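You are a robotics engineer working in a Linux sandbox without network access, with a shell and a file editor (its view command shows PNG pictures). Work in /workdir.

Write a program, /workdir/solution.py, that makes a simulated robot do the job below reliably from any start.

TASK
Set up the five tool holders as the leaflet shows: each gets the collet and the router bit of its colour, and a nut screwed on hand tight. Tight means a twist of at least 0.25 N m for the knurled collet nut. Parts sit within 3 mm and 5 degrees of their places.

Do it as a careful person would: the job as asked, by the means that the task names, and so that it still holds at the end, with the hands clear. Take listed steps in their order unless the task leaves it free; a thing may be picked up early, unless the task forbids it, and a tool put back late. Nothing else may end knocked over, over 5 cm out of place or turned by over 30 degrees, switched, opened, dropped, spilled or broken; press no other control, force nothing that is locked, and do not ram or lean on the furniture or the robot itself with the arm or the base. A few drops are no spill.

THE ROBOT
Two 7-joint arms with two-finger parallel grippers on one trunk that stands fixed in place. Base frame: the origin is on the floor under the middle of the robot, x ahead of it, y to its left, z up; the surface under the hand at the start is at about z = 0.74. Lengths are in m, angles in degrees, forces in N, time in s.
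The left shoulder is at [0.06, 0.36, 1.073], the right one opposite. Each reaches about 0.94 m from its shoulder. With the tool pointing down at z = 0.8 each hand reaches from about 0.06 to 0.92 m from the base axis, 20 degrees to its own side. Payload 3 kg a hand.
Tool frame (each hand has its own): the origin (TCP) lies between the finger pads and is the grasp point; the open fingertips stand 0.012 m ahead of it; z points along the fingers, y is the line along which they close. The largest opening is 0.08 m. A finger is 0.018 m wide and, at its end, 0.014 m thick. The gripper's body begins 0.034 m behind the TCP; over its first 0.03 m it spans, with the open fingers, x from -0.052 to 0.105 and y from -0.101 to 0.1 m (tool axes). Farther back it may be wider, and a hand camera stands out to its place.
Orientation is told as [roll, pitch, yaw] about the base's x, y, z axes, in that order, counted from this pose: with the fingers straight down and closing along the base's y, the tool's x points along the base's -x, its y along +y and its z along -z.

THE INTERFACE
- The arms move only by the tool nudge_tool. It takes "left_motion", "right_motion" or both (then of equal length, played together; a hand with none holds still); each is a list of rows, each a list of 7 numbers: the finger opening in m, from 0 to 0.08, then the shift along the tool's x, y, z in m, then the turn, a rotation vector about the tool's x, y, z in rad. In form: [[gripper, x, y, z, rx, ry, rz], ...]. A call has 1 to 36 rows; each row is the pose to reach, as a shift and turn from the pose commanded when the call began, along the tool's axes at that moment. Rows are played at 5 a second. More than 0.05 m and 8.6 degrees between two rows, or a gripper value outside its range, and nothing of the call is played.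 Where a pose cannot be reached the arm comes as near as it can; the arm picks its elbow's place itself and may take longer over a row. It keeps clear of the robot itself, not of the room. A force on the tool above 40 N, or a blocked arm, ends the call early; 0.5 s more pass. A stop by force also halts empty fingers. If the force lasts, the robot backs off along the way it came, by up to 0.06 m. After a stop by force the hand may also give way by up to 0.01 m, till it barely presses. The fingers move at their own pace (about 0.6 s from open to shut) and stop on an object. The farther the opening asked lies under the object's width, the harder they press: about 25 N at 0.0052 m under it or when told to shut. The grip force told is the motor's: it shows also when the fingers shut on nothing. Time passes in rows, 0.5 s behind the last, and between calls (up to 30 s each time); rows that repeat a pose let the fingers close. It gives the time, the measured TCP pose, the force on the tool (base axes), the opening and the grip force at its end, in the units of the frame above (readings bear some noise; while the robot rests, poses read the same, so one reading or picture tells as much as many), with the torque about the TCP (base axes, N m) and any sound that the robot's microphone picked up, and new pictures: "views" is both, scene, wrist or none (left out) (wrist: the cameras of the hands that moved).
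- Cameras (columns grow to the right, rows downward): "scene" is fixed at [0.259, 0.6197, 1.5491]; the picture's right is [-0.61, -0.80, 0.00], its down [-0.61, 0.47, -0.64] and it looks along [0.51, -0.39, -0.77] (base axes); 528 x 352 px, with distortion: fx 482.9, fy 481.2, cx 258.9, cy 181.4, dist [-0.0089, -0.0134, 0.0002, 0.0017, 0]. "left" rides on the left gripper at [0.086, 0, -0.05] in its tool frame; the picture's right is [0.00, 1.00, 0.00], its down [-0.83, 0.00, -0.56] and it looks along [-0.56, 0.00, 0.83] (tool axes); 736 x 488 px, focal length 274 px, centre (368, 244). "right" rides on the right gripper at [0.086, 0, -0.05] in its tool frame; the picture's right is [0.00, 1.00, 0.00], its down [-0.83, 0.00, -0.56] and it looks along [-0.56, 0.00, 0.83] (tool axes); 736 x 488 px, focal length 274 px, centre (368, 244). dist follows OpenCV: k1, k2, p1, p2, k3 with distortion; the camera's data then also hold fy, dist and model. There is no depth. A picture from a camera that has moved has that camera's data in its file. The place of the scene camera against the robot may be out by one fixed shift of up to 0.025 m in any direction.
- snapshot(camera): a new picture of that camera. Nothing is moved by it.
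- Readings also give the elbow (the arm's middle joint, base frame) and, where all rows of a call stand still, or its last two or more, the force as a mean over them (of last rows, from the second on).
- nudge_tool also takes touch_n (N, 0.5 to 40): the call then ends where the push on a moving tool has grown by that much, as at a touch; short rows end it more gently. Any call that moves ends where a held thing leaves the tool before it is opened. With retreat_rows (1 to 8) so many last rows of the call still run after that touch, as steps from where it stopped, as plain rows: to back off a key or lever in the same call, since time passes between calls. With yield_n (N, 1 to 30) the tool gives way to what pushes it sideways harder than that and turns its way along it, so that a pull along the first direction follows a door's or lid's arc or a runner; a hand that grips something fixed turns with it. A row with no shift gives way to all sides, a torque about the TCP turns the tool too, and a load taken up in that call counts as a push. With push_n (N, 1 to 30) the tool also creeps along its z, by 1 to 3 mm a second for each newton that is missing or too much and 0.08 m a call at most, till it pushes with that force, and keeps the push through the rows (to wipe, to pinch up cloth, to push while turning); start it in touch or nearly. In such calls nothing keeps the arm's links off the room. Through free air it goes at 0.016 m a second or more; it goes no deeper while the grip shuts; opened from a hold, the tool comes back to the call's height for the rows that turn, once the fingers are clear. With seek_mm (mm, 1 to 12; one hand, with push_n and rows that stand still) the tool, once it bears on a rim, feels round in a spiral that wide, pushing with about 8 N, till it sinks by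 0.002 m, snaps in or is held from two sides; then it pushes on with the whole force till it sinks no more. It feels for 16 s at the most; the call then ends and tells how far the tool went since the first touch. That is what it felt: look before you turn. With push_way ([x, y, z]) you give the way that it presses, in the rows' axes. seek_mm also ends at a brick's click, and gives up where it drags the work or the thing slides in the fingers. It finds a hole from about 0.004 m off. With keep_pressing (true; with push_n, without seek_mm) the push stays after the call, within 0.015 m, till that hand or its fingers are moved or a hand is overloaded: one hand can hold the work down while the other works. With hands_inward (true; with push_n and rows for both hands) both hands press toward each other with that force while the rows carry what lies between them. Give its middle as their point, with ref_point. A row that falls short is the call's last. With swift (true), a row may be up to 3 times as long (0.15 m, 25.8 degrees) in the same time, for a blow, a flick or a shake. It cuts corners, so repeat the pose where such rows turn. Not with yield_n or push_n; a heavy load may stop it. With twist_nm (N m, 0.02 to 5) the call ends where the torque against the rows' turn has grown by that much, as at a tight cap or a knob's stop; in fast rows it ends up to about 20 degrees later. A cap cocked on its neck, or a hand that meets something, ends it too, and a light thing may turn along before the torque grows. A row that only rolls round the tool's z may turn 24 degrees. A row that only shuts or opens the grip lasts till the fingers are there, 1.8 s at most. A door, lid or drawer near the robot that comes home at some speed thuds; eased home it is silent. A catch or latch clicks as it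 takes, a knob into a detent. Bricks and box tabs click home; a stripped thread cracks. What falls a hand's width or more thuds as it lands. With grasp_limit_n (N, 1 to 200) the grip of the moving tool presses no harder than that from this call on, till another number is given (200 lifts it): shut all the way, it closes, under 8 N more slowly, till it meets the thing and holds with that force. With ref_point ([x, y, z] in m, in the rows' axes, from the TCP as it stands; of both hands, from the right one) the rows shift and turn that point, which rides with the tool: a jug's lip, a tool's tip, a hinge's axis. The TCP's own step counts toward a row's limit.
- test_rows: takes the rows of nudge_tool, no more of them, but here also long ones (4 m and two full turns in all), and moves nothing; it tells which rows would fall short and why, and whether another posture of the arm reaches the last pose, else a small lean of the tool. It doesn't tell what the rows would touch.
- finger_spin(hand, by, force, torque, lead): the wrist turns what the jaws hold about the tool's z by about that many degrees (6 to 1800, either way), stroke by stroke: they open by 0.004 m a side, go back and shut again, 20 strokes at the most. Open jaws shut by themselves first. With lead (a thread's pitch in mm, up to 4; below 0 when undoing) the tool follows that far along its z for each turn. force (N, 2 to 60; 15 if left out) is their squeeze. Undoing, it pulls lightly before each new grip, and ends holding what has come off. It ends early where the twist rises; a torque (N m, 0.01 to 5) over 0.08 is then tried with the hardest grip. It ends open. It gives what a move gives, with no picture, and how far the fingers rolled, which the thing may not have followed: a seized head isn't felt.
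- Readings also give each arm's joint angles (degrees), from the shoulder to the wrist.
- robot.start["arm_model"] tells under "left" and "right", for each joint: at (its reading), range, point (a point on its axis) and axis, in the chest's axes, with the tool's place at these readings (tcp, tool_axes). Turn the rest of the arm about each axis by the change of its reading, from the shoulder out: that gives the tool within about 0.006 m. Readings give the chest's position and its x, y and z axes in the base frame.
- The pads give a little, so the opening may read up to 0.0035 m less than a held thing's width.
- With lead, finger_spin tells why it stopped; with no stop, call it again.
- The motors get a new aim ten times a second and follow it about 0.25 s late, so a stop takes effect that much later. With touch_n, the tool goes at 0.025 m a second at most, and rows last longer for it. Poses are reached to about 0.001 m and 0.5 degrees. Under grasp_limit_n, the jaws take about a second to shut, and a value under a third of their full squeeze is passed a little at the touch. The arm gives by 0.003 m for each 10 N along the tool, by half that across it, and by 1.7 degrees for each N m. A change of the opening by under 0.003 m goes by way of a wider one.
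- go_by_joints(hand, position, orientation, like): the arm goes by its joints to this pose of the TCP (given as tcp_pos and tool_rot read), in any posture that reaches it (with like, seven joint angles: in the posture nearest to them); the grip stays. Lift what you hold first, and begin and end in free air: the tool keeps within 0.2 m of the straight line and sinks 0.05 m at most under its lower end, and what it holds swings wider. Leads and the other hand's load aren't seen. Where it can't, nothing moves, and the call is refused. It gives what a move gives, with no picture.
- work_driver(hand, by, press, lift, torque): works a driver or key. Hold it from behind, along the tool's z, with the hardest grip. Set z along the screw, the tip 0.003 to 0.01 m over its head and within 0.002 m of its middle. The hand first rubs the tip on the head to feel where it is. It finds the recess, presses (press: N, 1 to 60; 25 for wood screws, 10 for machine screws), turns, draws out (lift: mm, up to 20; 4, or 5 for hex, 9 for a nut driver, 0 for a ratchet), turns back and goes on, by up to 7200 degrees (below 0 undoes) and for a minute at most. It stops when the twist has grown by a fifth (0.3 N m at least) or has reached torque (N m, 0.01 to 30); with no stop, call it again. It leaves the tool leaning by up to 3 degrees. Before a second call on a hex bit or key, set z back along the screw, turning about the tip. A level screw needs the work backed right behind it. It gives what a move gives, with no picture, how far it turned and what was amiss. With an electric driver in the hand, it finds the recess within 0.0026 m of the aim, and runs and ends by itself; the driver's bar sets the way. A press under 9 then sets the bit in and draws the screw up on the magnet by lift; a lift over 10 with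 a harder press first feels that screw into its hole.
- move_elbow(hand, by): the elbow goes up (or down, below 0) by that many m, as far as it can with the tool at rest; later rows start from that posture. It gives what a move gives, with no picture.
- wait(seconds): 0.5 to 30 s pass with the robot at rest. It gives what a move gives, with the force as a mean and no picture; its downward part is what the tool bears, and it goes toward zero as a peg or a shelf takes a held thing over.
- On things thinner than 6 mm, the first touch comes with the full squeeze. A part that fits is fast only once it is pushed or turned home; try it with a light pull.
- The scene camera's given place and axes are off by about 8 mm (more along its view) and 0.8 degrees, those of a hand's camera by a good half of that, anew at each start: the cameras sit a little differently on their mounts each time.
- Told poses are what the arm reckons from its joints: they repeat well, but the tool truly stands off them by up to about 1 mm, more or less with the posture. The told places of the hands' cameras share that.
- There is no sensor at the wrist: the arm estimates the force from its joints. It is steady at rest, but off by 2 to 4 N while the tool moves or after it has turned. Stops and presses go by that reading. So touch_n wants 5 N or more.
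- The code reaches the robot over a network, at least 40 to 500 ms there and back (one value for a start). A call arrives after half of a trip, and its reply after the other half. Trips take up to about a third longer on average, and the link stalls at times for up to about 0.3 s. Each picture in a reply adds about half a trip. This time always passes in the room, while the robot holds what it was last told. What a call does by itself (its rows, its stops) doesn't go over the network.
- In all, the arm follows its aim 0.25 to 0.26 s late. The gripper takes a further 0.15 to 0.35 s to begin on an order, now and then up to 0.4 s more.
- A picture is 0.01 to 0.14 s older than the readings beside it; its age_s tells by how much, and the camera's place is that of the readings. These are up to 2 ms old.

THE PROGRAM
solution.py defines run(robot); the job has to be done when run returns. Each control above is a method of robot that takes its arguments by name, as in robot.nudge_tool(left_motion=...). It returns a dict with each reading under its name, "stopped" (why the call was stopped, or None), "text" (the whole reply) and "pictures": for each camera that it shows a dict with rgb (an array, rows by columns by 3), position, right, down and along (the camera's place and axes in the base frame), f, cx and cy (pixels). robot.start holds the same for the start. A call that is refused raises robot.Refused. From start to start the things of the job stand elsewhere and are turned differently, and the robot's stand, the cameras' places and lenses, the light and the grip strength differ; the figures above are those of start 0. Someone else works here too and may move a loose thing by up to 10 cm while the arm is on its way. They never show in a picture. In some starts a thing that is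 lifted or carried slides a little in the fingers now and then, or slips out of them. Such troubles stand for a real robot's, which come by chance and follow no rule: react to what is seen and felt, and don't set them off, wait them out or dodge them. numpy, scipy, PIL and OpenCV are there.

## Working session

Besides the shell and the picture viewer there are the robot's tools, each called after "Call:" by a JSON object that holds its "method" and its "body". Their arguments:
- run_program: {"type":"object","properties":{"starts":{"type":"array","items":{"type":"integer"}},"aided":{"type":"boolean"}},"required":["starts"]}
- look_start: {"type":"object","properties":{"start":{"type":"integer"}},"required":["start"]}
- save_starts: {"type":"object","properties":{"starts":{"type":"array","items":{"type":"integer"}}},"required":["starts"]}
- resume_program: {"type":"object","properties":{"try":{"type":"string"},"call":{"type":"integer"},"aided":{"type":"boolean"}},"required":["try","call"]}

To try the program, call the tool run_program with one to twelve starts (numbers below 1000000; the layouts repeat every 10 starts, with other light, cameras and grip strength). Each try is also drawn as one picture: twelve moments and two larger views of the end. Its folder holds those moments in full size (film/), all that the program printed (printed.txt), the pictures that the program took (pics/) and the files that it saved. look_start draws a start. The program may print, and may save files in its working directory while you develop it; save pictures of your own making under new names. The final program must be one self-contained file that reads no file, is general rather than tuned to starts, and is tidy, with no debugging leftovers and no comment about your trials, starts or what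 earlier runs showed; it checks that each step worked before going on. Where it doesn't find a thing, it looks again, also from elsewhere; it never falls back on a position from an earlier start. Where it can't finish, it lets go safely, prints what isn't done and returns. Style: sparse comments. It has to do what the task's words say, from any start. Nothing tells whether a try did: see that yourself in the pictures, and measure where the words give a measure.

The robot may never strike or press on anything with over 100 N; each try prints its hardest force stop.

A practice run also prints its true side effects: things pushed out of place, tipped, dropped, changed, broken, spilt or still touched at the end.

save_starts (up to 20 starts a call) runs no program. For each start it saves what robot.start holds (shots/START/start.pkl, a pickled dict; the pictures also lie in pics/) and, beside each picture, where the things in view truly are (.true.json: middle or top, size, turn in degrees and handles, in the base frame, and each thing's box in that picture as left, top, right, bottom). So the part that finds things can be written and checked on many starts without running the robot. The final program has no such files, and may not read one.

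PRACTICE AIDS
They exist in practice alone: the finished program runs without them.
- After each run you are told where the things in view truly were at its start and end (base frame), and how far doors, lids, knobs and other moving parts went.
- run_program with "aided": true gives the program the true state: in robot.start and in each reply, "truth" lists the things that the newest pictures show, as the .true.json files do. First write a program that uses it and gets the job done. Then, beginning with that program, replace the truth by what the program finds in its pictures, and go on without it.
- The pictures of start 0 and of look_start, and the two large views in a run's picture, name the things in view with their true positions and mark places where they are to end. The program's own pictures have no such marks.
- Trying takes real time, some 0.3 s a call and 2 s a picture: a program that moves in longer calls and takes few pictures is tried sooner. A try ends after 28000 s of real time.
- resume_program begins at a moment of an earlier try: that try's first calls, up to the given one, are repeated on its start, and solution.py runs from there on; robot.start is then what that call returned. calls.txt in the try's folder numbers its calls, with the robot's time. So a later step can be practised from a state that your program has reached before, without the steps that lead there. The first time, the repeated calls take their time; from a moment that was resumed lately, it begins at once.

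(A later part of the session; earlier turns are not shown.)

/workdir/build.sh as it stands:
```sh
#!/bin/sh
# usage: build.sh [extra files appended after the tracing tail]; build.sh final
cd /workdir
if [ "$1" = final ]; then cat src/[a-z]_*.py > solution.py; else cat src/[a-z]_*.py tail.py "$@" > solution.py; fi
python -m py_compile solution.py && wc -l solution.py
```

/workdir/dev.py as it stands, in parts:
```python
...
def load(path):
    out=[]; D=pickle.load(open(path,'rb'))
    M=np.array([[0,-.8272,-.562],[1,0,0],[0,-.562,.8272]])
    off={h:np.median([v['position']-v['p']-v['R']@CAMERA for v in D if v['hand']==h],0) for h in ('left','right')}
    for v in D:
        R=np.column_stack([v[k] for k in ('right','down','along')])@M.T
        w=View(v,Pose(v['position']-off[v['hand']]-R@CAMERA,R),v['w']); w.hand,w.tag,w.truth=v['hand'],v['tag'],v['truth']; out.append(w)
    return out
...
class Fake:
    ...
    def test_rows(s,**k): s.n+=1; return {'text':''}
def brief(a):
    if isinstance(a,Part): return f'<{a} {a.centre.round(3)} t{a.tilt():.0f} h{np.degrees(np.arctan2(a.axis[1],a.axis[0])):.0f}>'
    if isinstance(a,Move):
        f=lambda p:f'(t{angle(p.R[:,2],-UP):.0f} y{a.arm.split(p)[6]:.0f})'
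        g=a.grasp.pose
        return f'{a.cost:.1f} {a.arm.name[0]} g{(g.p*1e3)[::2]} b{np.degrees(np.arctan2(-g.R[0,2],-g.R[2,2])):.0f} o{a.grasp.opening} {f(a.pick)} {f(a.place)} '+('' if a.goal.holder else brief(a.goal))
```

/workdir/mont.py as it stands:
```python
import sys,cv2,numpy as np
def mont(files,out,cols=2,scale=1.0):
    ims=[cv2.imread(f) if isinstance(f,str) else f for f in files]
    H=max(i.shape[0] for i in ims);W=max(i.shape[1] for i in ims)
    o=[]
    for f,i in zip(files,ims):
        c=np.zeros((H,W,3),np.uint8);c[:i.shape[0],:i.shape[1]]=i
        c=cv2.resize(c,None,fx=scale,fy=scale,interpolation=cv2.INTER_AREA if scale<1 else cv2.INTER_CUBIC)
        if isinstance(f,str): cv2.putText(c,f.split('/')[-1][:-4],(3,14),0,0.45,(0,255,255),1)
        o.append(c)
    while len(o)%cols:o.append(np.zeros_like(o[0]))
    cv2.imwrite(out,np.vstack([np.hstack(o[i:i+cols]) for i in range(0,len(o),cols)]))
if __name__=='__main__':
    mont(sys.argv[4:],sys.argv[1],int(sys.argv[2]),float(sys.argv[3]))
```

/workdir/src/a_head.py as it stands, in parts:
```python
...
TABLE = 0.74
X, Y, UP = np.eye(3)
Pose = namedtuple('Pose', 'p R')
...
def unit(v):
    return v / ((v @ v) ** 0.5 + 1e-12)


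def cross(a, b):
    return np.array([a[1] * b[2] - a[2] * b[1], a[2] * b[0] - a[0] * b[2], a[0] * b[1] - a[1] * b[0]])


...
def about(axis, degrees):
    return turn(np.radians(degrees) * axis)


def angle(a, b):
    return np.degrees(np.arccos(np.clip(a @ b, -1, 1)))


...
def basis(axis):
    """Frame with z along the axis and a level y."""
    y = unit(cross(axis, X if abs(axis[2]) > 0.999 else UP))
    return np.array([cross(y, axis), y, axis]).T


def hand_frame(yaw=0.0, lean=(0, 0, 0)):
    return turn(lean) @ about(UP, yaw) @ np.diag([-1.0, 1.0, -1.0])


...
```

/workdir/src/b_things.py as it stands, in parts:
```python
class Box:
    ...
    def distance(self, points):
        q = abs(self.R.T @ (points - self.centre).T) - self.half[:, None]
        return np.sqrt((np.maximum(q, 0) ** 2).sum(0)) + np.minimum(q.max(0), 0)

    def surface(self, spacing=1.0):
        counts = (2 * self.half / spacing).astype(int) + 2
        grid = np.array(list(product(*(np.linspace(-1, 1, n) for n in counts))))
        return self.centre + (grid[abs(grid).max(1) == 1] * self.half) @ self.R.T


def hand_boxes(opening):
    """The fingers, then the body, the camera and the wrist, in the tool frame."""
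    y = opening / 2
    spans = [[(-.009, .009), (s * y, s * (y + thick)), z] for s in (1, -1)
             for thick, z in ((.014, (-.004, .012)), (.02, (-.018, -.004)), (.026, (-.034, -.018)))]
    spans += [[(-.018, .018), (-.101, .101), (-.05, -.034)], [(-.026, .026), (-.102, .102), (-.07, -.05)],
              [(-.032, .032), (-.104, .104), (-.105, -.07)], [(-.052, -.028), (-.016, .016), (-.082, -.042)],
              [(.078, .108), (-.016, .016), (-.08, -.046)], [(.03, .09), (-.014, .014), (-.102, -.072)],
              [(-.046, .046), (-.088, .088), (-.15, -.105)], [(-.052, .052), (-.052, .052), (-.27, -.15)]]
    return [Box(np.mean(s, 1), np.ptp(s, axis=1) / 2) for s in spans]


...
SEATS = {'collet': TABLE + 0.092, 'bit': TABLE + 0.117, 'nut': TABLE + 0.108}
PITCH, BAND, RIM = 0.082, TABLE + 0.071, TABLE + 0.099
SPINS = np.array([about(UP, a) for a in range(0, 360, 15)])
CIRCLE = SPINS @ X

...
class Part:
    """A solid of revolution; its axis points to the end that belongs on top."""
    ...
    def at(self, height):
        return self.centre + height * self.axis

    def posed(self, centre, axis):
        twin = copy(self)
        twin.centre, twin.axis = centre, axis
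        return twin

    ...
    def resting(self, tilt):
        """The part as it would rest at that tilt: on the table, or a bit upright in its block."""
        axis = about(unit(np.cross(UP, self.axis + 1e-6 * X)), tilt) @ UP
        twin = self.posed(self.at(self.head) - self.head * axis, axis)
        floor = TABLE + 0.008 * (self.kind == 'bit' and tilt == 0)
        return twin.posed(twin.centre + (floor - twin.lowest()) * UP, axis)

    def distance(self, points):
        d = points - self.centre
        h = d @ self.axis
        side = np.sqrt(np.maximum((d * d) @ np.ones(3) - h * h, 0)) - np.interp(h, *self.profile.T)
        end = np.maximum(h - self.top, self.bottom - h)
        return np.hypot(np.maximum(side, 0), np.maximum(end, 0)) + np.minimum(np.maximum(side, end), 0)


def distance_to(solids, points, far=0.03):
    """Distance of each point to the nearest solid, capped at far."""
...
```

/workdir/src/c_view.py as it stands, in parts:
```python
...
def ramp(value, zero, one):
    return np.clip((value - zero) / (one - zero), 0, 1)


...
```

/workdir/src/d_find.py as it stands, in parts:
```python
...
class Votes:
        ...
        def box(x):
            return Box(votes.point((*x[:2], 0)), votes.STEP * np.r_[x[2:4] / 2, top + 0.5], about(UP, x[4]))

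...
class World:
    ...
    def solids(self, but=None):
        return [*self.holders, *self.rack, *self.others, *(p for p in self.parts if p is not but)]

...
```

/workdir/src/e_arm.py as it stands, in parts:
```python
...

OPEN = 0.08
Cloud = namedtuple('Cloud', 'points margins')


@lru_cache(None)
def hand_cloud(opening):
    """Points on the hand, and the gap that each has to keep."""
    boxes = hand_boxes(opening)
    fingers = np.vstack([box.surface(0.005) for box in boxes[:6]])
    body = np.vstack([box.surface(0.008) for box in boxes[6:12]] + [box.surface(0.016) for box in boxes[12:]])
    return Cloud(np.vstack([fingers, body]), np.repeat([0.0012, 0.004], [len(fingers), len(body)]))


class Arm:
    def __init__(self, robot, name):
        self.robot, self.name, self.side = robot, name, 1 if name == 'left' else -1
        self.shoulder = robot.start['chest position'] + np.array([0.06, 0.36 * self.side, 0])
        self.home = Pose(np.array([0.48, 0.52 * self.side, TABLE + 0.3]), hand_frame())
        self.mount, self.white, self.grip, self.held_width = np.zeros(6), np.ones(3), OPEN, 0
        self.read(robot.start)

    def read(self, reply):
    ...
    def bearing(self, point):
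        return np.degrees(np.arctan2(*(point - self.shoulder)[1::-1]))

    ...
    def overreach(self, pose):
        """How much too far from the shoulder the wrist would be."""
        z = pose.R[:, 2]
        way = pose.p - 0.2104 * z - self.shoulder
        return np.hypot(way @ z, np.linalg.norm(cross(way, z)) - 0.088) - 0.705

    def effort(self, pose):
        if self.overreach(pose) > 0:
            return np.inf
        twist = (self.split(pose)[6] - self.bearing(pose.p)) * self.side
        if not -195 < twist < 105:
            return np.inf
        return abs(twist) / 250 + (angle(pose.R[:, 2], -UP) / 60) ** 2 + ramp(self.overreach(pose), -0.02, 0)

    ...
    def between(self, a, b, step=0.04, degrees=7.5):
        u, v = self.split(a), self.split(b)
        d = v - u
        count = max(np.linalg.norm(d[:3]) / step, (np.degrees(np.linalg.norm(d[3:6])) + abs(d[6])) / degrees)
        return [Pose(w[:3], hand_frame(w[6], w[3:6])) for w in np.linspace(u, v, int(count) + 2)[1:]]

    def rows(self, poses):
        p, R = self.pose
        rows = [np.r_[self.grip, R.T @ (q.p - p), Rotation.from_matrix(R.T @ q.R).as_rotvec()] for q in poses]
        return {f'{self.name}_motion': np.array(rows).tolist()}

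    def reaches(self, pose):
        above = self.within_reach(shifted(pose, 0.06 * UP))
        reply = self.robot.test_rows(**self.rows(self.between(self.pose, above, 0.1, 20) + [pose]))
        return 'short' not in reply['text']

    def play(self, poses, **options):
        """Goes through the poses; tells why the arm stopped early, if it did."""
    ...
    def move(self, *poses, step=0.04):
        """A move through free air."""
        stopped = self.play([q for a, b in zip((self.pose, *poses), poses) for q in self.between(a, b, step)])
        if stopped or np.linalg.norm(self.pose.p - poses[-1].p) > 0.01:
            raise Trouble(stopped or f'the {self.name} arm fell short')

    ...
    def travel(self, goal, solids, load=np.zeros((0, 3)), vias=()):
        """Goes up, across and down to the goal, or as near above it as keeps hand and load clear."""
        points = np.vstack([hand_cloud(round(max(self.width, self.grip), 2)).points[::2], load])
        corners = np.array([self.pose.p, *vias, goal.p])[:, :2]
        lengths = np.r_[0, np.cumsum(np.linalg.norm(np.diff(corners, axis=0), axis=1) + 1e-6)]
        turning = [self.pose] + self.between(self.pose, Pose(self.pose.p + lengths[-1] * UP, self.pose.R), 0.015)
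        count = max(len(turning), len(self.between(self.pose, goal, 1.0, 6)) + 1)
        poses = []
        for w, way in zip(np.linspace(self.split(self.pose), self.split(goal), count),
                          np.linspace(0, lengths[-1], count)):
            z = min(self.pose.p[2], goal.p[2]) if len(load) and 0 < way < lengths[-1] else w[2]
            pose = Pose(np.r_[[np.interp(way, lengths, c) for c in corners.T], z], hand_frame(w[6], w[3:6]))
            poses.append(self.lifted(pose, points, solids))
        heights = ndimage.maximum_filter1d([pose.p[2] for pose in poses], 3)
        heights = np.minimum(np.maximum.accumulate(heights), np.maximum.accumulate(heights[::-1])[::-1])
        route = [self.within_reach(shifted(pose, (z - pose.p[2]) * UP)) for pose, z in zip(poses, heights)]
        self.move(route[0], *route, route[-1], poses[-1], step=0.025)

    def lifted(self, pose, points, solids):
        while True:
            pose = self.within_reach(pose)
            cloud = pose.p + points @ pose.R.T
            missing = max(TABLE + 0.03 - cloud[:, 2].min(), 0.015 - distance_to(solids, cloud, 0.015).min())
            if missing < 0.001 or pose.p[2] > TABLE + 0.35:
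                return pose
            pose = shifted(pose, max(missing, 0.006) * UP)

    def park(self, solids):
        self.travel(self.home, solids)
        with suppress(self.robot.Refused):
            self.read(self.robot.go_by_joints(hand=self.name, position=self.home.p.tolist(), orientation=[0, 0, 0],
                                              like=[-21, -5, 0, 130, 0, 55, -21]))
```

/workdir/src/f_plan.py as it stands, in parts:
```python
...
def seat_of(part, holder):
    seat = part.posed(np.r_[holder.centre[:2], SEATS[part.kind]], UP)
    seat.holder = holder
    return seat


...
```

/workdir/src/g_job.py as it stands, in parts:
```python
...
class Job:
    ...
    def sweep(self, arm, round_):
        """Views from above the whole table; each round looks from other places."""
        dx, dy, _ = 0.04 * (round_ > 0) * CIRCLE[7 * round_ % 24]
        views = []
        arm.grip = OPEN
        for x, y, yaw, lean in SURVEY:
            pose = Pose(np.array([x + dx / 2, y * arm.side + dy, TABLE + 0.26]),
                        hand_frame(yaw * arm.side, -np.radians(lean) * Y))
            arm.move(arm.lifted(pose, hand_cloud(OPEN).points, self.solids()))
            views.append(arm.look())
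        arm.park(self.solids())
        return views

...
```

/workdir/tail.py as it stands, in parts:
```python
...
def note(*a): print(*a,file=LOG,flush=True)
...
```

```bash
cd /workdir && export OPENBLAS_NUM_THREADS=1; cat > t21.py <<'EOF'
from dev import *
F=Fake(); arms=[Arm(F,'left'),Arm(F,'right')]
for s,xy in (('20_1',(.846,.056)),('21_1',(.791,.062)),('21_1',(.868,-.042)),('23_1',(.876,.142)),('28_1',(.858,.013))):
    W=pickle.load(open(f'w/w{s}.pkl','rb'))
    p=min(W.parts,key=lambda p:np.linalg.norm(p.centre[:2]-xy)); print(brief(p))
    for q in W.parts:
        if q.kind!='nut' and p.kind=='nut':
            g=seat_of(q,[h for h in W.holders if h.colour==q.colour][0]); q.centre,q.axis=g.centre,g.axis
    a=min(arms,key=lambda a:np.linalg.norm(a.shoulder-p.centre)); b=a.bearing(p.centre)
    for lean,tw in product((10,20,30),(0,-165,-180)):
        P=Pose(p.at(.015),about(UP,b)@hand_frame(tw*a.side,-np.radians(lean)*Y)); C=hand_cloud(.06).points
        d=[(x.distance(P.p+C@P.R.T),x) for x in W.solids(p)]; d,x=min(d,key=lambda d:d[0].min())
        print('  ',lean,tw,a.overreach(P).round(3),d.min().round(3),C[d.argmin()].round(3),x.kind,x.centre.round(2))
EOF
python t21.py
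```

```text
<black nut [0.846 0.056 0.753] t0 h0>
   10 0 0.024 -0.011 [ 0.108 -0.016 -0.053] holder [0.72 0.08 0.81]
   10 -165 0.024 0.037 [-0.052  0.016 -0.042] box [0.72 0.16 0.74]
   10 -180 0.024 0.019 [-0.046  0.088 -0.15 ] bit [ 0.72 -0.    0.86]
   20 0 -0.003 -0.014 [ 0.108 -0.016 -0.073] holder [0.72 0.08 0.81]
   20 -165 -0.003 0.015 [-0.046  0.088 -0.15 ] bit [ 0.72 -0.    0.86]
   20 -180 -0.003 0.004 [-0.046  0.088 -0.15 ] bit [ 0.72 -0.    0.86]
   30 0 -0.023 -0.025 [ 0.108 -0.016 -0.053] box [0.72 0.16 0.74]
   30 -165 -0.023 -0.004 [-0.046  0.088 -0.15 ] bit [ 0.72 -0.    0.86]
   30 -180 -0.023 -0.004 [-0.052  0.022 -0.165] bit [0.72 0.08 0.86]
<blue collet [0.791 0.062 0.76 ] t0 h0>
   10 0 -0.03 -0.018 [ 0.078  0.016 -0.046] holder [0.72 0.11 0.81]
   10 -165 -0.03 0.003 [-0.032  0.042 -0.07 ] holder [0.72 0.03 0.81]
   10 -180 -0.03 -0.004 [-0.026  0.055 -0.063] holder [0.72 0.03 0.81]
   20 0 -0.056 -0.016 [ 0.06   0.014 -0.072] holder [0.72 0.11 0.81]
   20 -165 -0.056 -0.005 [-0.032  0.042 -0.07 ] holder [0.72 0.03 0.81]
   20 -180 -0.056 -0.013 [-0.026  0.055 -0.063] holder [0.72 0.03 0.81]
   30 0 -0.076 -0.016 [ 0.026 -0.055 -0.057] holder [0.72 0.03 0.81]
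   30 -165 -0.076 -0.012 [-0.032  0.05  -0.07 ] holder [0.72 0.03 0.81]
   30 -180 -0.076 -0.018 [-0.052 -0.016 -0.075] holder [0.72 0.11 0.81]
<black nut [ 0.868 -0.042  0.753] t0 h0>
   10 0 0.049 0.009 [ 0.108  0.016 -0.046] box [0.72 0.11 0.74]
   10 -165 0.049 0.026 [ 0.108  0.016 -0.046] box [1.09 0.03 0.85]
   10 -180 0.049 0.031 [ 0.108  0.016 -0.046] box [1.09 0.03 0.85]
   20 0 0.022 -0.003 [ 0.108  0.016 -0.053] box [0.72 0.11 0.74]
   20 -165 0.022 0.034 [-0.052 -0.022 -0.165] bit [ 0.72 -0.05  0.86]
   20 -180 0.022 0.026 [-0.046 -0.088 -0.15 ] bit [0.72 0.03 0.86]
   30 0 0.002 -0.01 [ 0.108  0.016 -0.066] box [0.72 0.11 0.74]
   30 -165 0.002 0.005 [-0.052 -0.022 -0.18 ] bit [ 0.72 -0.05  0.86]
   30 -180 0.002 -0.002 [-0.052 -0.037 -0.18 ] bit [ 0.72 -0.05  0.86]
<black nut [0.876 0.142 0.753] t0 h0>
   10 0 0.025 -0.015 [ 0.108 -0.01  -0.053] holder [0.77 0.16 0.81]
   10 -165 0.025 0.02 [-0.052 -0.016 -0.042] box [0.77 0.16 0.74]
   10 -180 0.025 0.007 [-0.046  0.088 -0.15 ] bit [0.77 0.08 0.86]
   20 0 -0.002 -0.019 [ 0.085 -0.01  -0.08 ] holder [0.77 0.16 0.81]
   20 -165 -0.002 0.002 [-0.052 -0.007 -0.15 ] bit [0.77 0.16 0.86]
   20 -180 -0.002 -0.005 [-0.046  0.088 -0.12 ] bit [0.77 0.08 0.86]
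   30 0 -0.021 -0.03 [ 0.108  0.016 -0.046] box [0.77 0.16 0.74]
   30 -165 -0.021 -0.004 [-0.046 -0.088 -0.12 ] collet [0.77 0.24 0.83]
   30 -180 -0.021 -0.009 [-0.032  0.089 -0.105] collet [0.77 0.08 0.83]
<black nut [0.858 0.013 0.753] t0 h0>
   10 0 0.05 0.009 [ 0.108 -0.016 -0.046] box [0.72 0.01 0.74]
   10 -165 0.05 0.028 [-0.018 -0.101 -0.034] nut [0.87 0.13 0.75]
   10 -180 0.05 0.032 [-0.018 -0.101 -0.034] nut [0.87 0.13 0.75]
   20 0 0.024 -0.009 [ 0.108 -0.016 -0.046] box [0.72 0.01 0.74]
   20 -165 0.024 0.019 [-0.018 -0.101 -0.034] nut [0.87 0.13 0.75]
   20 -180 0.024 0.019 [-0.052  0.052 -0.15 ] bit [0.72 0.01 0.86]
   30 0 0.004 -0.015 [ 0.108 -0.016 -0.06 ] box [0.72 0.01 0.74]
   30 -165 0.004 0.005 [-0.052  0.037 -0.165] bit [0.72 0.01 0.86]
   30 -180 0.004 -0.002 [-0.052  0.052 -0.165] bit [0.72 0.01 0.86]
```

```bash
cd /workdir && ls runs/016_start20/film | head -20; python mont.py v/a.png 2 1 $(ls runs/016_start20/film/*.png | sed -n '2p;3p;10p;11p'); python -c "
import cv2;print(cv2.imread('v/a.png').shape)"
```

```text
00_0s.png
01_26s.png
02_48s.png
03_80s.png
04_99s.png
05_127s.png
06_157s.png
07_205s.png
08_242s.png
09_306s.png
10_361s.png
11_451s.png
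(800, 1280, 3)
```

View /workdir/v/a.png

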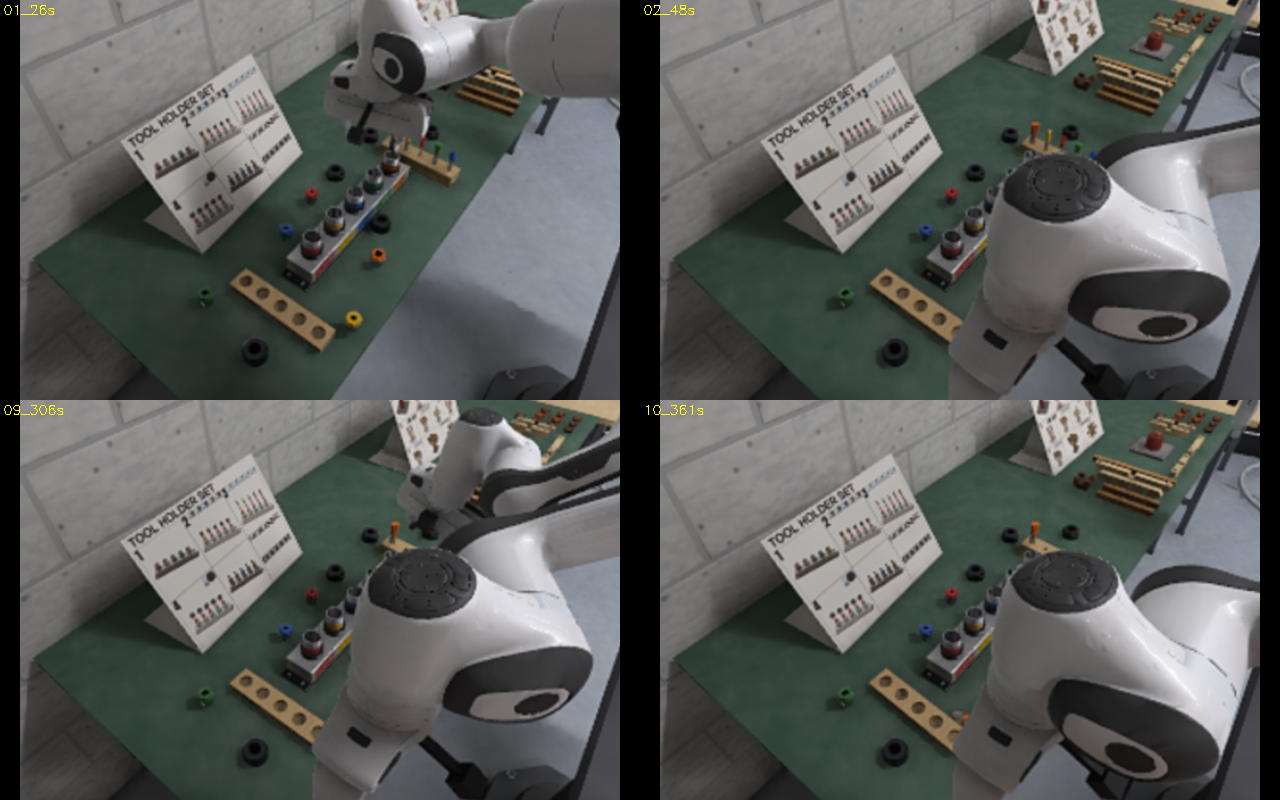

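```bash
cd /workdir && cat > x1.py <<'EOF'
def main(job):
    L,R=job.arms
    R.move(R.home); L.move(L.home); L.park([]); R.park([])
    def test(A,pose):
        r=A.robot.robot.test_rows(**A.rows(A.between(A.pose,pose,.1,20)))
        return r
    r=test(L,Pose(np.array([.7,.3,.9]),hand_frame())); note(r)
    r=test(L,Pose(np.array([.9,.1,.9]),hand_frame())); note(r)
    for A in (L,):
      for lean in (0,25):
        for x in np.arange(.78,.90,.005):
            p=np.array([x,.013,.768]); b=A.bearing(p); P=Pose(p,about(UP,b)@hand_frame(-180*A.side,-np.radians(lean)*Y))
            if -.005<A.overreach(P)<.022: note(lean,round(x,3),A.overreach(P).round(4),test(A,P)['text'][-150:].replace('\n','|'))
    for y in (.36,.1,-.1):
      for yaw in (0,-30,30):
        out=[]
        for lean in (50,60,70,80,90):
            P=Pose(np.array([.72,y,.87]),about(UP,yaw)@hand_frame(0,-np.radians(lean)*Y)); out.append(int('short' not in test(L,P)['text']))
        note(y,yaw,out)
    for x in (.85,.86,.87,.875,.88):
        p=np.array([x,.013,.93]); b=L.bearing(p); P=Pose(p,about(UP,b)@hand_frame(-180,-np.radians(20)*Y)); note(L.overreach(P)); L.play(L.between(L.pose,P))
    L.park([])
    for lean in (50,60,70,80):
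        L.play(L.between(L.pose,Pose(np.array([.66,.1,.95]),hand_frame(0,-np.radians(lean)*Y))))
EOF
./build.sh x1.py
```

```text
1236 solution.py
```

Call:
{"method": "run_program", "body": {"starts": [8], "aided": true}}

```text
start 8: the program ran to its end; ended at 61 s after 76 calls; force stops 0; side effects: none; picture: runs/017_start8/film.png
truly, at the start (base frame, m): collet middle [0.914, 0.216, 0.76], turned 158.0 degrees; spiral router bit middle [0.732, -0.295, 0.793], turned 177.0 degrees; collet middle [0.848, 0.207, 0.76], turned 10.0 degrees; ball nose router bit middle [0.776, -0.297, 0.793], turned -133.0 degrees; collet middle [0.59, -0.019, 0.76], turned -116.0 degrees; pointed router bit middle [0.644, -0.29, 0.793], turned -83.0 degrees; collet middle [0.655, 0.374, 0.76], turned 18.0 degrees; dovetail router bit middle [0.688, -0.293, 0.793], turned -33.0 degrees; collet middle [0.56, 0.056, 0.76], turned -56.0 degrees; straight router bit middle [0.82, -0.3, 0.793], turned 17.0 degrees; knurled collet nut middle [0.869, 0.128, 0.753], turned 57.0 degrees; knurled collet nut middle [0.857, 0.014, 0.753], turned 63.0 degrees; knurled collet nut middle [0.817, -0.133, 0.753], turned -22.0 degrees; knurled collet nut middle [0.652, -0.199, 0.753], turned -27.0 degrees; knurled collet nut middle [0.67, -0.442, 0.753], turned 25.0 degrees; router bit block middle [0.732, -0.295, 0.757], turned -93.0 degrees
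truly, at the end (base frame, m): collet middle [0.914, 0.216, 0.76], turned 158.0 degrees; spiral router bit middle [0.732, -0.295, 0.793], turned 177.0 degrees; collet middle [0.848, 0.207, 0.76], turned 10.0 degrees; ball nose router bit middle [0.776, -0.297, 0.793], turned -133.0 degrees; collet middle [0.59, -0.019, 0.76], turned -116.0 degrees; pointed router bit middle [0.644, -0.29, 0.793], turned -83.0 degrees; collet middle [0.655, 0.374, 0.76], turned 18.0 degrees; dovetail router bit middle [0.688, -0.293, 0.793], turned -33.0 degrees; collet middle [0.56, 0.056, 0.76], turned -56.0 degrees; straight router bit middle [0.82, -0.3, 0.793], turned 17.0 degrees; knurled collet nut middle [0.869, 0.128, 0.753], turned 57.0 degrees; knurled collet nut middle [0.857, 0.014, 0.753], turned 63.0 degrees; knurled collet nut middle [0.817, -0.133, 0.753], turned -22.0 degrees; knurled collet nut middle [0.652, -0.199, 0.753], turned -27.0 degrees; knurled collet nut middle [0.67, -0.442, 0.753], turned 25.0 degrees; collet block middle [0.7, 0.305, 0.75], turned -90.0 degrees
```

```bash
cd /workdir && cut -c1-420 runs/017_*/log.txt
```

```text
    . 1 r  [0.4798, -0.5196, 1.0402] [0.2, -0.1, 0.0] w 0.0801 F [-0.7, -0.3, -1.2] q [ -7 -15 -14 140  -4  55 -18]
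    . 2 l  [0.4793, 0.52, 1.04] [-0.2, 0.1, 0.0] w 0.0801 F [1.7, -0.7, 2.3] q [ -6 -15 -15 140  -4  55 -17]
    . 3 l  [0.4802, 0.5197, 1.0409] [0.0, 0.1, 0.0] w 0.0801 F [0.7, -0.8, 3.6] q [ -6 -15 -15 140  -5  55 -17]
    . 4 l  [0.4801, 0.5199, 1.0397] [-0.1, 0.1, 0.0] w 0.0801 F [-0.6, -1.6, 2.8] q [-19 -15  -2 140   0  55 -20]
    . 5 r  [0.4798, -0.5199, 1.0401] [0.0, 0.0, -0.1] w 0.0801 F [1.3, 0.0, -0.7] q [ -7 -15 -14 140  -4  55 -17]
    . 6 r  [0.4802, -0.52, 1.0398] [0.0, 0.0, -0.1] w 0.0801 F [0.7, -1.0, -2.4] q [-21 -15   0 140   0  55 -21]
{'stopped': None, 'text': 'every row is in reach', 'every row is in reach': '', 'truth': [{'name': 'collet', 'centre': [0.914, 0.216, 0.76], 'size': [0.031, 0.031, 0.04], 'yaw': 158.0, 'tilt': 0, 'foot_top_z': [0.74, 0.78]}, {'name': 'spiral router bit', 'centre': [0.732, -0.295, 0.793], 'size': [0.012, 0.012, 0.09], 'yaw': 177.0, 'tilt': 0, 'foot_top_z': [0.748, 0.838]}, {'name': 'collet', 'centre': [0.848, 0.207, 0
{'stopped': None, 'text': 'left hand would fall short: row 7 (row 7: the arm is stretched; short by 0.087 m and 0.0 degrees; no clear posture reaches the last pose from here)', 'left hand would fall short': 'row 7 (row 7: the arm is stretched; short by 0.087 m and 0.0 degrees; no clear posture reaches the last pose from here)', 'truth': [{'name': 'collet', 'centre': [0.914, 0.216, 0.76], 'size': [0.031, 0.031, 0.04],
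0 0.78 0.0125 t: row 10, 11 (row 10: joint 7 at its end (1 is at the shoulder); short by 0.009 m and 51.0 degrees; another posture of the arm reaches the last pose)
0 0.785 0.017  m and 51.0 degrees; no clear posture reaches the last pose from here; it does with the tool turned by [10.0, -28.0, 0.0] degrees about the base axes)
0 0.79 0.0215 m and 52.0 degrees; no clear posture reaches the last pose from here; it does with the tool turned by [-13.0, -27.0, 0.0] degrees about the base axes)
25 0.84 -0.0034 t: row 11, 12 (row 11: joint 7 at its end (1 is at the shoulder); short by 0.007 m and 39.0 degrees; another posture of the arm reaches the last pose)
25 0.845 0.0011 t: row 11, 12 (row 11: joint 7 at its end (1 is at the shoulder); short by 0.007 m and 40.0 degrees; another posture of the arm reaches the last pose)
25 0.85 0.0056 t: row 11, 12 (row 11: joint 7 at its end (1 is at the shoulder); short by 0.007 m and 41.0 degrees; another posture of the arm reaches the last pose)
25 0.855 0.01 t: row 11, 12 (row 11: joint 7 at its end (1 is at the shoulder); short by 0.007 m and 42.0 degrees; another posture of the arm reaches the last pose)
25 0.86 0.0145 t: row 11, 12 (row 11: joint 7 at its end (1 is at the shoulder); short by 0.007 m and 42.0 degrees; no clear posture reaches the last pose from here)
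25 0.865 0.019 t: row 11, 12 (row 11: joint 7 at its end (1 is at the shoulder); short by 0.008 m and 43.0 degrees; no clear posture reaches the last pose from here)
0.36 0 [1, 1, 0, 0, 0]
0.36 -30 [1, 1, 1, 1, 1]
0.36 30 [1, 1, 1, 1, 0]
0.1 0 [1, 1, 1, 0, 0]
0.1 -30 [1, 1, 1, 1, 1]
0.1 30 [1, 1, 1, 1, 0]
-0.1 0 [1, 1, 1, 1, 0]
-0.1 -30 [1, 1, 1, 0, 0]
-0.1 30 [1, 1, 1, 1, 1]
0.003627187154054856
    . 7 l  [0.7514, 0.1475, 0.9597] [11.7, 8.5, -148.7] w 0.0801 F [2.5, 2.4, -1.1] q [   0   32   20   96  -13   39 -125]
    . 8 l  [0.8507, 0.0137, 0.931] [0.0, 20.2, 156.3] w 0.0801 F [3.3, 1.1, -0.9] q [  12   66   25   45  -26   53 -172]
0.012787830000957845
    . 9 l  [0.8589, 0.0131, 0.9286] [0.2, 20.1, 156.9] w 0.0801 F [2.6, 0.1, -3.8] q [  15   71   24   34  -26   57 -174]
0.021966737109245016
    . 10 l  [0.8614, 0.0139, 0.9297] [0.2, 20.2, 157.0] w 0.0801 F [1.8, 1.4, -3.0] q [  17   76   24   25  -25   61 -175] left hand out of reach, approached as far as the arm can: row 1 (row 1: the arm is stretched; short by 0.01 m and 0.0 degrees)
0.02656286223987847
    . 11 l  [0.861, 0.0146, 0.9295] [0.1, 20.0, 156.6] w 0.0801 F [1.4, 2.2, -1.6] q [  18   74   20   28  -21   60 -176] left hand out of reach, approached as far as the arm can: row 1 (row 1: the arm is stretched; short by 0.013 m and 0.0 degrees)
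0.03116334320675751
    . 12 l  [0.861, 0.0143, 0.9298] [0.1, 20.1, 156.6] w 0.0801 F [1.4, 1.6, -1.9] q [  18   74   20   28  -21   60 -176] left hand out of reach, approached as far as the arm can: row 1 (row 1: the arm is stretched; short by 0.019 m and 1.0 degrees)
    . 13 l  [0.683, 0.2483, 0.9833] [10.6, -1.0, -108.4] w 0.0801 F [3.0, 0.8, -0.5] q [ -1  16  11 115   0  40 -98]
    . 14 l  [0.4902, 0.5101, 1.0411] [-0.2, -0.7, -4.8] w 0.0801 F [-0.2, -0.6, 0.6] q [-17 -14  -3 139   0  54 -24]
    . 15 l  [0.4806, 0.5195, 1.0393] [0.1, 0.2, -0.6] w 0.0801 F [-0.2, -2.4, 1.1] q [-18 -14  -3 140  -1  55 -20]
    . 16 l  [0.4801, 0.52, 1.0403] [0.1, 0.2, 0.0] w 0.0801 F [-0.4, -0.3, 1.6] q [-22 -15   1 140   0  55 -21]
    . 17 l  [0.6602, 0.0994, 0.9511] [-0.4, -50.3, 0.3] w 0.0801 F [0.9, -1.6, 1.4] q [ -10   23   34  119 -110   27  117]
    . 18 l  [0.6598, 0.1002, 0.9505] [0.2, -59.7, -0.1] w 0.0801 F [2.0, -0.3, 3.0] q [ -37   40   67  124 -131   50  118]
    . 19 l  [0.6611, 0.1007, 0.9496] [0.1, -70.0, 0.0] w 0.0801 F [4.1, -1.3, 1.2] q [ -42   53   74  128 -148   66  118]
    . 20 l  [0.6588, 0.0989, 0.9501] [0.0, -80.0, 0.0] w 0.0801 F [3.4, -0.8, 3.1] q [ -43   62   74  131 -163   77  118]
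END real 53 clock 60.5 calls 20
```

```bash
cd /workdir && export OPENBLAS_NUM_THREADS=1; python - <<'EOF'
s=open('src/b_things.py').read()
s=s.replace("[(-.046, .046), (-.088, .088), (-.15, -.105)], [(-.052, .052), (-.052, .052), (-.27, -.15)]]","[(-.03, .03), (-.088, .088), (-.145, -.105)], [(-.044, .044), (-.04, .04), (-.165, -.105)]]")
s=s.replace("the camera and the wrist, in","the camera and the flange, in")
s=s.replace("SPINS = np.array([about(UP, a) for a in range(0, 360, 15)])\nCIRCLE = SPINS @ X","SPINS = np.array([about(UP, a) for a in np.arange(0, 360, 5)])\nCIRCLE = SPINS[::3] @ X")
open('src/b_things.py','w').write(s)

s=open('src/e_arm.py').read()
a=s.index("OPEN = 0.08"); b=s.index("class Arm")
s=s[:a]+'''OPEN = 0.08
BODY_GAP, FINGER_GAP = 0.004, 0.0012
WRIST = np.vstack([Box((.022, 0, -.22), (.066, .046, .06)).surface(0.014),
                   *(np.array([.088, y, -.21]) + 0.053 * CIRCLE[:, [0, 2, 1]] for y in np.arange(-.13, .05, .014))])


@lru_cache(None)
def hand_cloud(opening, spacing=0.005):
    """Points on the hand, and the gap that each has to keep."""
    clouds = [box.surface(spacing * (1 if i < 6 else 1.7)) for i, box in enumerate(hand_boxes(opening))]
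    return np.vstack(clouds), np.repeat([FINGER_GAP] * 6 + [BODY_GAP] * 8, [len(c) for c in clouds])


'''+s[b:]
s=s.replace("- 0.088) - 0.705","- 0.088) - 0.715").replace("ramp(self.overreach(pose), -0.02, 0)","ramp(self.overreach(pose), -0.025, 0)")
s=s.replace('''    def effort(self, pose):''','''    def wrist(self, pose):
        """Points on the wrist, for an elbow that stands upright."""
        z = pose.R[:, 2]
        way = pose.p - 0.2104 * z - self.shoulder
        bend = np.degrees(np.arccos(min(1, 1 + self.overreach(pose) / 0.72)))
        y = unit(cross(about(unit(cross(UP, way)), 12 + 0.9 * bend) @ way, z))
        return pose.p + WRIST @ [cross(y, z), self.side * y, z]

    def effort(self, pose):''')
s=s.replace('''        rows = [np.r_[self.grip, R.T @ (q.p - p), Rotation.from_matrix(R.T @ q.R).as_rotvec()] for q in poses]
        return {f'{self.name}_motion': np.array(rows).tolist()}
''','''        rows, turned = [], np.zeros(3)
        for pose in poses:
            short = Rotation.from_matrix(R.T @ pose.R).as_rotvec()
            turned = min((short, short - 2 * np.pi * unit(short)), key=lambda v: np.linalg.norm(v - turned))
            rows.append(np.r_[self.grip, (pose.p - p) @ R, turned].tolist())
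        return {f'{self.name}_motion': rows}
''')
s=s.replace("hand_cloud(round(max(self.width, self.grip), 2)).points[::2]","hand_cloud(round(max(self.width, self.grip), 2), 0.008)[0]")
s=s.replace("            cloud = pose.p + points @ pose.R.T\n","            cloud = np.vstack([pose.p + points @ pose.R.T, self.wrist(pose)])\n")
open('src/e_arm.py','w').write(s)

s=open('src/g_job.py').read()
s=s.replace("hand_cloud(OPEN).points","hand_cloud(OPEN)[0]")
open('src/g_job.py','w').write(s)
EOF
cat > src/f_plan.py <<'EOF'


# Choosing how to move a part

Grasp = namedtuple('Grasp', 'cost pose opening')
Stance = namedtuple('Stance', 'cost pose')
Move = namedtuple('Move', 'cost arm grasp pick place goal')
NO_STANCE = Stance(np.inf, None)
GRIP_HEIGHTS = {'collet': {0.016: 0, 0.003: 1}, 'bit': {0.024: 0, 0.036: 0.7}, 'nut': {0.015: 0, 0.005: 0, -0.008: 1}}
RELEASE_GAPS = {'collet': 0.009, 'bit': 0.02, 'nut': 0.011}


@lru_cache(None)
def grasps_for(kind, colour):
    """Poses of the hand in a part's frame, the plainest first."""
    part, poses, grasps = Part(kind, colour, np.zeros(3)), [], []
    pitches = [a for a in range(-175, 181, 5) if a % 10 == 0 or abs(a) < 60]
    for (height, cost), pitch, aside in product(GRIP_HEIGHTS[kind].items(), pitches, (0, .003, .006, .0085, .011)):
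        if not aside or 20 <= abs(pitch) <= 160 and (kind == 'bit' or aside < 0.007):
            pose = Pose(height * UP + aside * np.sign(pitch) * X, about(Y, pitch) @ hand_frame())
            poses.append((cost + abs(pitch) / 60 + 150 * aside, pose, 2 * part.radius))
    if kind != 'bit':
        poses += [(4, Pose(-0.003 * about(X, a)[:, 2], about(X, a)), part.top - part.bottom) for a in (90, -90)]
    for (cost, pose, width), (room, extra) in product(poses, ((0.02, 0), (0.01, 0.8))):
        points, gaps = hand_cloud(round(width + room, 3))
        if (part.distance(pose.p + points @ pose.R.T) > gaps).all():
            grasps.append(Grasp(cost + extra, pose, round(width + room, 3)))
    return sorted(grasps, key=lambda grasp: grasp.cost)


def seat_of(kind, holder):
    seat = Part(kind, 'black' if kind == 'nut' else holder.colour, np.r_[holder.centre[:2], SEATS[kind]])
    seat.holder = holder
    return seat


class Planner:
    """Finds an arm and a grasp that take a part from one pose to another among some solids."""

    def __init__(self, arms, solids):
        self.arms, self.solids, self.stances, self.refused = arms, solids, {}, []

    def is_refused(self, arm, pose):
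        return any(arm is other and np.linalg.norm(pose.p - bad.p) < 0.025 and abs(pose.R - bad.R).max() < 0.08
                   for other, bad in self.refused)

    def stance(self, arm, grasp, part, placing):
        """The best turn of a grasp about the part's axis."""
        key = arm.name, id(grasp), placing, *part.centre, *part.axis
        known = self.stances.get(key)
        if not known or known.pose and self.is_refused(arm, known.pose):
            known = self.stances[key] = self.find_stance(arm, grasp, part, placing)
        return known

    def release_gap(self, grasp, seat):
        """How far short of its seat the hand has to let go of a part."""
        points, gaps = hand_cloud(grasp.opening)
        points = seat.centre + grasp.pose.p + points @ grasp.pose.R.T
        stack = [s for s in self.solids if seat.holder in (s, getattr(s, 'holder', None))]
        return next((gap for gap in np.linspace(0.001, RELEASE_GAPS[seat.kind], 6)
                     if (distance_to(stack, points + gap * UP) > gaps).all()), None)

    def find_stance(self, arm, grasp, part, placing):
        gap = self.release_gap(grasp, part) if part.holder and placing else 0.002 * placing
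        if gap is None:
            return NO_STANCE
        frames = basis(part.axis) @ SPINS
        places, turns = part.centre + gap * UP + frames @ grasp.pose.p, frames @ grasp.pose.R
        corners, gaps = hand_cloud(grasp.opening, 1.0)
        usable = ((places[:, 2:] + turns[:, 2] @ corners.T - gaps).min(1) > TABLE) & (turns[:, 2, 2] < -0.3)
        options = [Stance(arm.effort(pose) + 50 * gap + 3 * abs(pose.R[2, 1]), pose)
                   for pose in map(Pose, places[usable], turns[usable]) if not self.is_refused(arm, pose)]
        solids = [s for s in self.solids if s is not part and not (placing and part.holder in (s, getattr(s, 'holder', 0) or 0))]
        points, gaps = hand_cloud(grasp.opening)
        gaps, best = np.r_[gaps, [BODY_GAP] * len(WRIST)], NO_STANCE
        for cost, pose in sorted(options, key=lambda option: option.cost):
            if cost >= best.cost - 0.1:
                break
            cloud = np.vstack([pose.p + points @ pose.R.T, arm.wrist(pose)])
            slack = 3
            for i, solid in enumerate(solids):
                slack = min(slack, (distance_to([solid], cloud, 0.012) / gaps).min())
                if slack < 1:
                    solids.insert(0, solids.pop(i))
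                    break
            else:
                best = min(best, Stance(cost + 0.4 * (3 - slack), pose), key=lambda stance: stance.cost)
        return best

    def cheapest_move(self, start, goal):
        best = None
        for grasp, arm in product(grasps_for(start.kind, start.colour), self.arms):
            if best and grasp.cost >= best.cost - 0.2:
                break
            if self.stance(arm, grasp, *((goal, True) if goal.holder else (start, False))).pose:
                pick, place = self.stance(arm, grasp, start, False), self.stance(arm, grasp, goal, True)
                cost = grasp.cost + pick.cost + place.cost
                if cost < (best.cost if best else np.inf):
                    best = Move(cost, arm, grasp, pick.pose, place.pose, goal)
        return best

    def move(self, start, goal):
        """The cheapest move that the robot confirms it can reach, or None."""
        while move := self.cheapest_move(start, goal):
            short = [(move.arm, pose) for pose in (move.pick, move.place) if not move.arm.reaches(pose)]
            if not short:
                return move
            self.refused += short

    def free_spots(self, part, holder, mat):
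        """Roomy places on the table that are near the part, its holder and both arms."""
        grid = np.mgrid[0.5:0.9:0.015, -0.6:0.7:0.015, :1].reshape(3, -1).T + (TABLE + 0.015) * UP
        room = np.minimum(distance_to(self.solids, grid, 0.085), -mat.distance(grid))
        cost = (np.linalg.norm(grid - part.centre, axis=1) + np.linalg.norm(grid - holder.centre, axis=1)
                + np.max([np.linalg.norm(grid - arm.shoulder, axis=1) for arm in self.arms], 0) - 12 * room)
        cost[room < 0.05] = np.inf
        for _ in range(4):
            spot = grid[cost.argmin()]
            if cost.min() < np.inf:
                yield spot
            cost[np.linalg.norm(grid - spot, axis=1) < 0.09] = np.inf

    def relay(self, part, seat, mat, onward):
        """A move to a place on the table from which the onward planner does better, or None."""
        tilts = {'collet': (0, 82, 108, 180), 'bit': (88,), 'nut': (0, 90, 100, 180)}[part.kind]
        fallbacks = []
        for tilt, spot in product(tilts, list(self.free_spots(part, seat.holder, mat))):
            for heading in (180, 150, 210, 0) if tilt % 180 else (0,):
                rest = part.posed(spot, about(UP, heading) @ X).resting(tilt)
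                rest.centre[:2] = spot[:2]
                differs = np.linalg.norm(rest.centre - part.centre) > 0.04 or angle(rest.axis, part.axis) > 45
                if differs and self.cheapest_move(part, rest):
                    fallbacks.append(rest)
                    if onward.move(rest, seat) and (move := self.move(part, rest)):
                        return move
        return next(filter(None, (self.move(part, rest) for rest in fallbacks)), None)
EOF
cat > t20.py <<'EOF'
from dev import *
from scipy.optimize import linear_sum_assignment
F=Fake(); arms=[Arm(F,'left'),Arm(F,'right')]
for s in sys.argv[1:]:
    W=pickle.load(open(f'w/w{s}.pkl','rb')); print('==',s); t=time.time()
    nuts=[p for p in W.parts if p.kind=='nut']
    def later(but=None): return [x for x in W.solids(but) if x.kind not in('collet','bit')]+[seat_of(k,h) for k in('collet','bit') for h in W.holders]
    P=Planner(arms,later())
    C=np.array([[getattr(P.cheapest_move(n,seat_of('nut',h)),'cost',9) for h in W.holders] for n in nuts]); I,J=linear_sum_assignment(C)
    print(C[I,J].round(1),round(time.time()-t))
    for i,j in zip(I,J):
        if C[i,j]==9:
            t=time.time(); p=nuts[i]; m=Planner(arms,W.solids(p)).relay(p,seat_of('nut',W.holders[j]),W.mat,Planner(arms,later(p)))
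            print('early',brief(p),m and brief(m),round(time.time()-t))
            if m: p.centre,p.axis=m.goal.centre,m.goal.axis
    for kind in ('collet','bit','nut'):
        for j,h in enumerate(W.holders):
            loose=[p for p in W.parts if p.kind==kind and not p.holder and p.colour in ('black',h.colour)]
            if not loose: continue
            p=loose[0] if kind!='nut' or j not in J else nuts[I[list(J).index(j)]]
            for i in range(4):
                t=time.time(); P=Planner(arms,W.solids(p)); seat=seat_of(kind,h)
                m=P.move(p,seat) or P.relay(p,seat,W.mat,P)
                if not m: print(brief(p),'FAIL',round(time.time()-t,1)); W.parts.remove(p); break
                if m.cost>2 or i or not m.goal.holder: print(brief(p),brief(m),round(time.time()-t,1))
                p.centre,p.axis,p.holder=m.goal.centre,m.goal.axis,m.goal.holder
                if p.holder: break
EOF
timeout 550 python -u t20.py 20_1 21_1 22_1 29_1 > /tmp/a.txt 2>&1 & timeout 550 python -u t20.py 23_1 28_1 25_1 > /tmp/b.txt 2>&1; wait; cat /tmp/a.txt /tmp/b.txt
```

```text
== 20_1
[9.  1.1 0.5 0.5 1.2] 73
early <black nut [0.846 0.056 0.753] t0 h0> 1.9 l g[ 0. 15.] b25 o0.07 (t25 y-195) (t25 y-15) <black nut [0.605 0.045 0.753] t0 h0> 3
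== 21_1
[2.3 9.  0.5 0.5 0.5] 73
early <black nut [ 0.868 -0.042  0.753] t0 h0> 2.0 r g[ 0. 15.] b-30 o0.07 (t30 y40) (t30 y40) <black nut [0.605 0.075 0.753] t0 h0> 2
<black nut [0.868 0.161 0.753] t0 h0> 2.3 l g[ 0. 15.] b-15 o0.07 (t15 y-50) (t15 y-35)  11.3
== 22_1
[0.5 0.6 0.5 0.5 0.5] 14
== 29_1
[9.  1.9 0.5 0.5 0.5] 69
early <black nut [0.869 0.035 0.753] t0 h0> 3.0 l g[-3. 15.] b-30 o0.07 (t30 y-45) (t30 y0) <black nut [0.605 0.375 0.753] t0 h0> 3
== 23_1
[9.  0.5 3.4 0.5 0.5] 59
early <black nut [0.887 0.291 0.753] t0 h0> 1.7 l g[ 0. 15.] b20 o0.07 (t20 y-170) (t20 y35) <black nut [ 0.665 -0.06   0.753] t0 h0> 14
<yellow bit [ 0.752 -0.178  0.793] t0 h0> 2.3 l g[ 0. 36.] b-30 o0.034 (t30 y-40) (t30 y-10)  5.0
<black nut [0.876 0.142 0.753] t0 h0> FAIL 12.8
== 28_1
[3.3 9.  1.3 0.6 0.5] 76
early <black nut [0.858 0.013 0.753] t0 h0> 3.0 l g[ 0. 15.] b30 o0.07 (t30 y-200) (t30 y-125) <black nut [0.605 0.15  0.753] t0 h0> 3
<black nut [0.869 0.129 0.753] t0 h0> 3.3 l g[ 0. 15.] b-30 o0.07 (t30 y-70) (t30 y-15)  9.8
== 25_1
[2.2 0.7 2.1 0.5 0.5] 51
<yellow collet [0.787 0.203 0.76 ] t0 h0> 2.0 l g[ 0. 16.] b-10 o0.051 (t10 y-180) (t10 y-5)  5.1
<black nut [0.889 0.336 0.753] t0 h0> 2.2 l g[ 0. 15.] b-15 o0.07 (t15 y-45) (t15 y-35)  8.9
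<black nut [0.823 0.084 0.753] t0 h0> 2.1 l g[ 0. 15.] b10 o0.07 (t10 y-170) (t10 y20)  5.2
```

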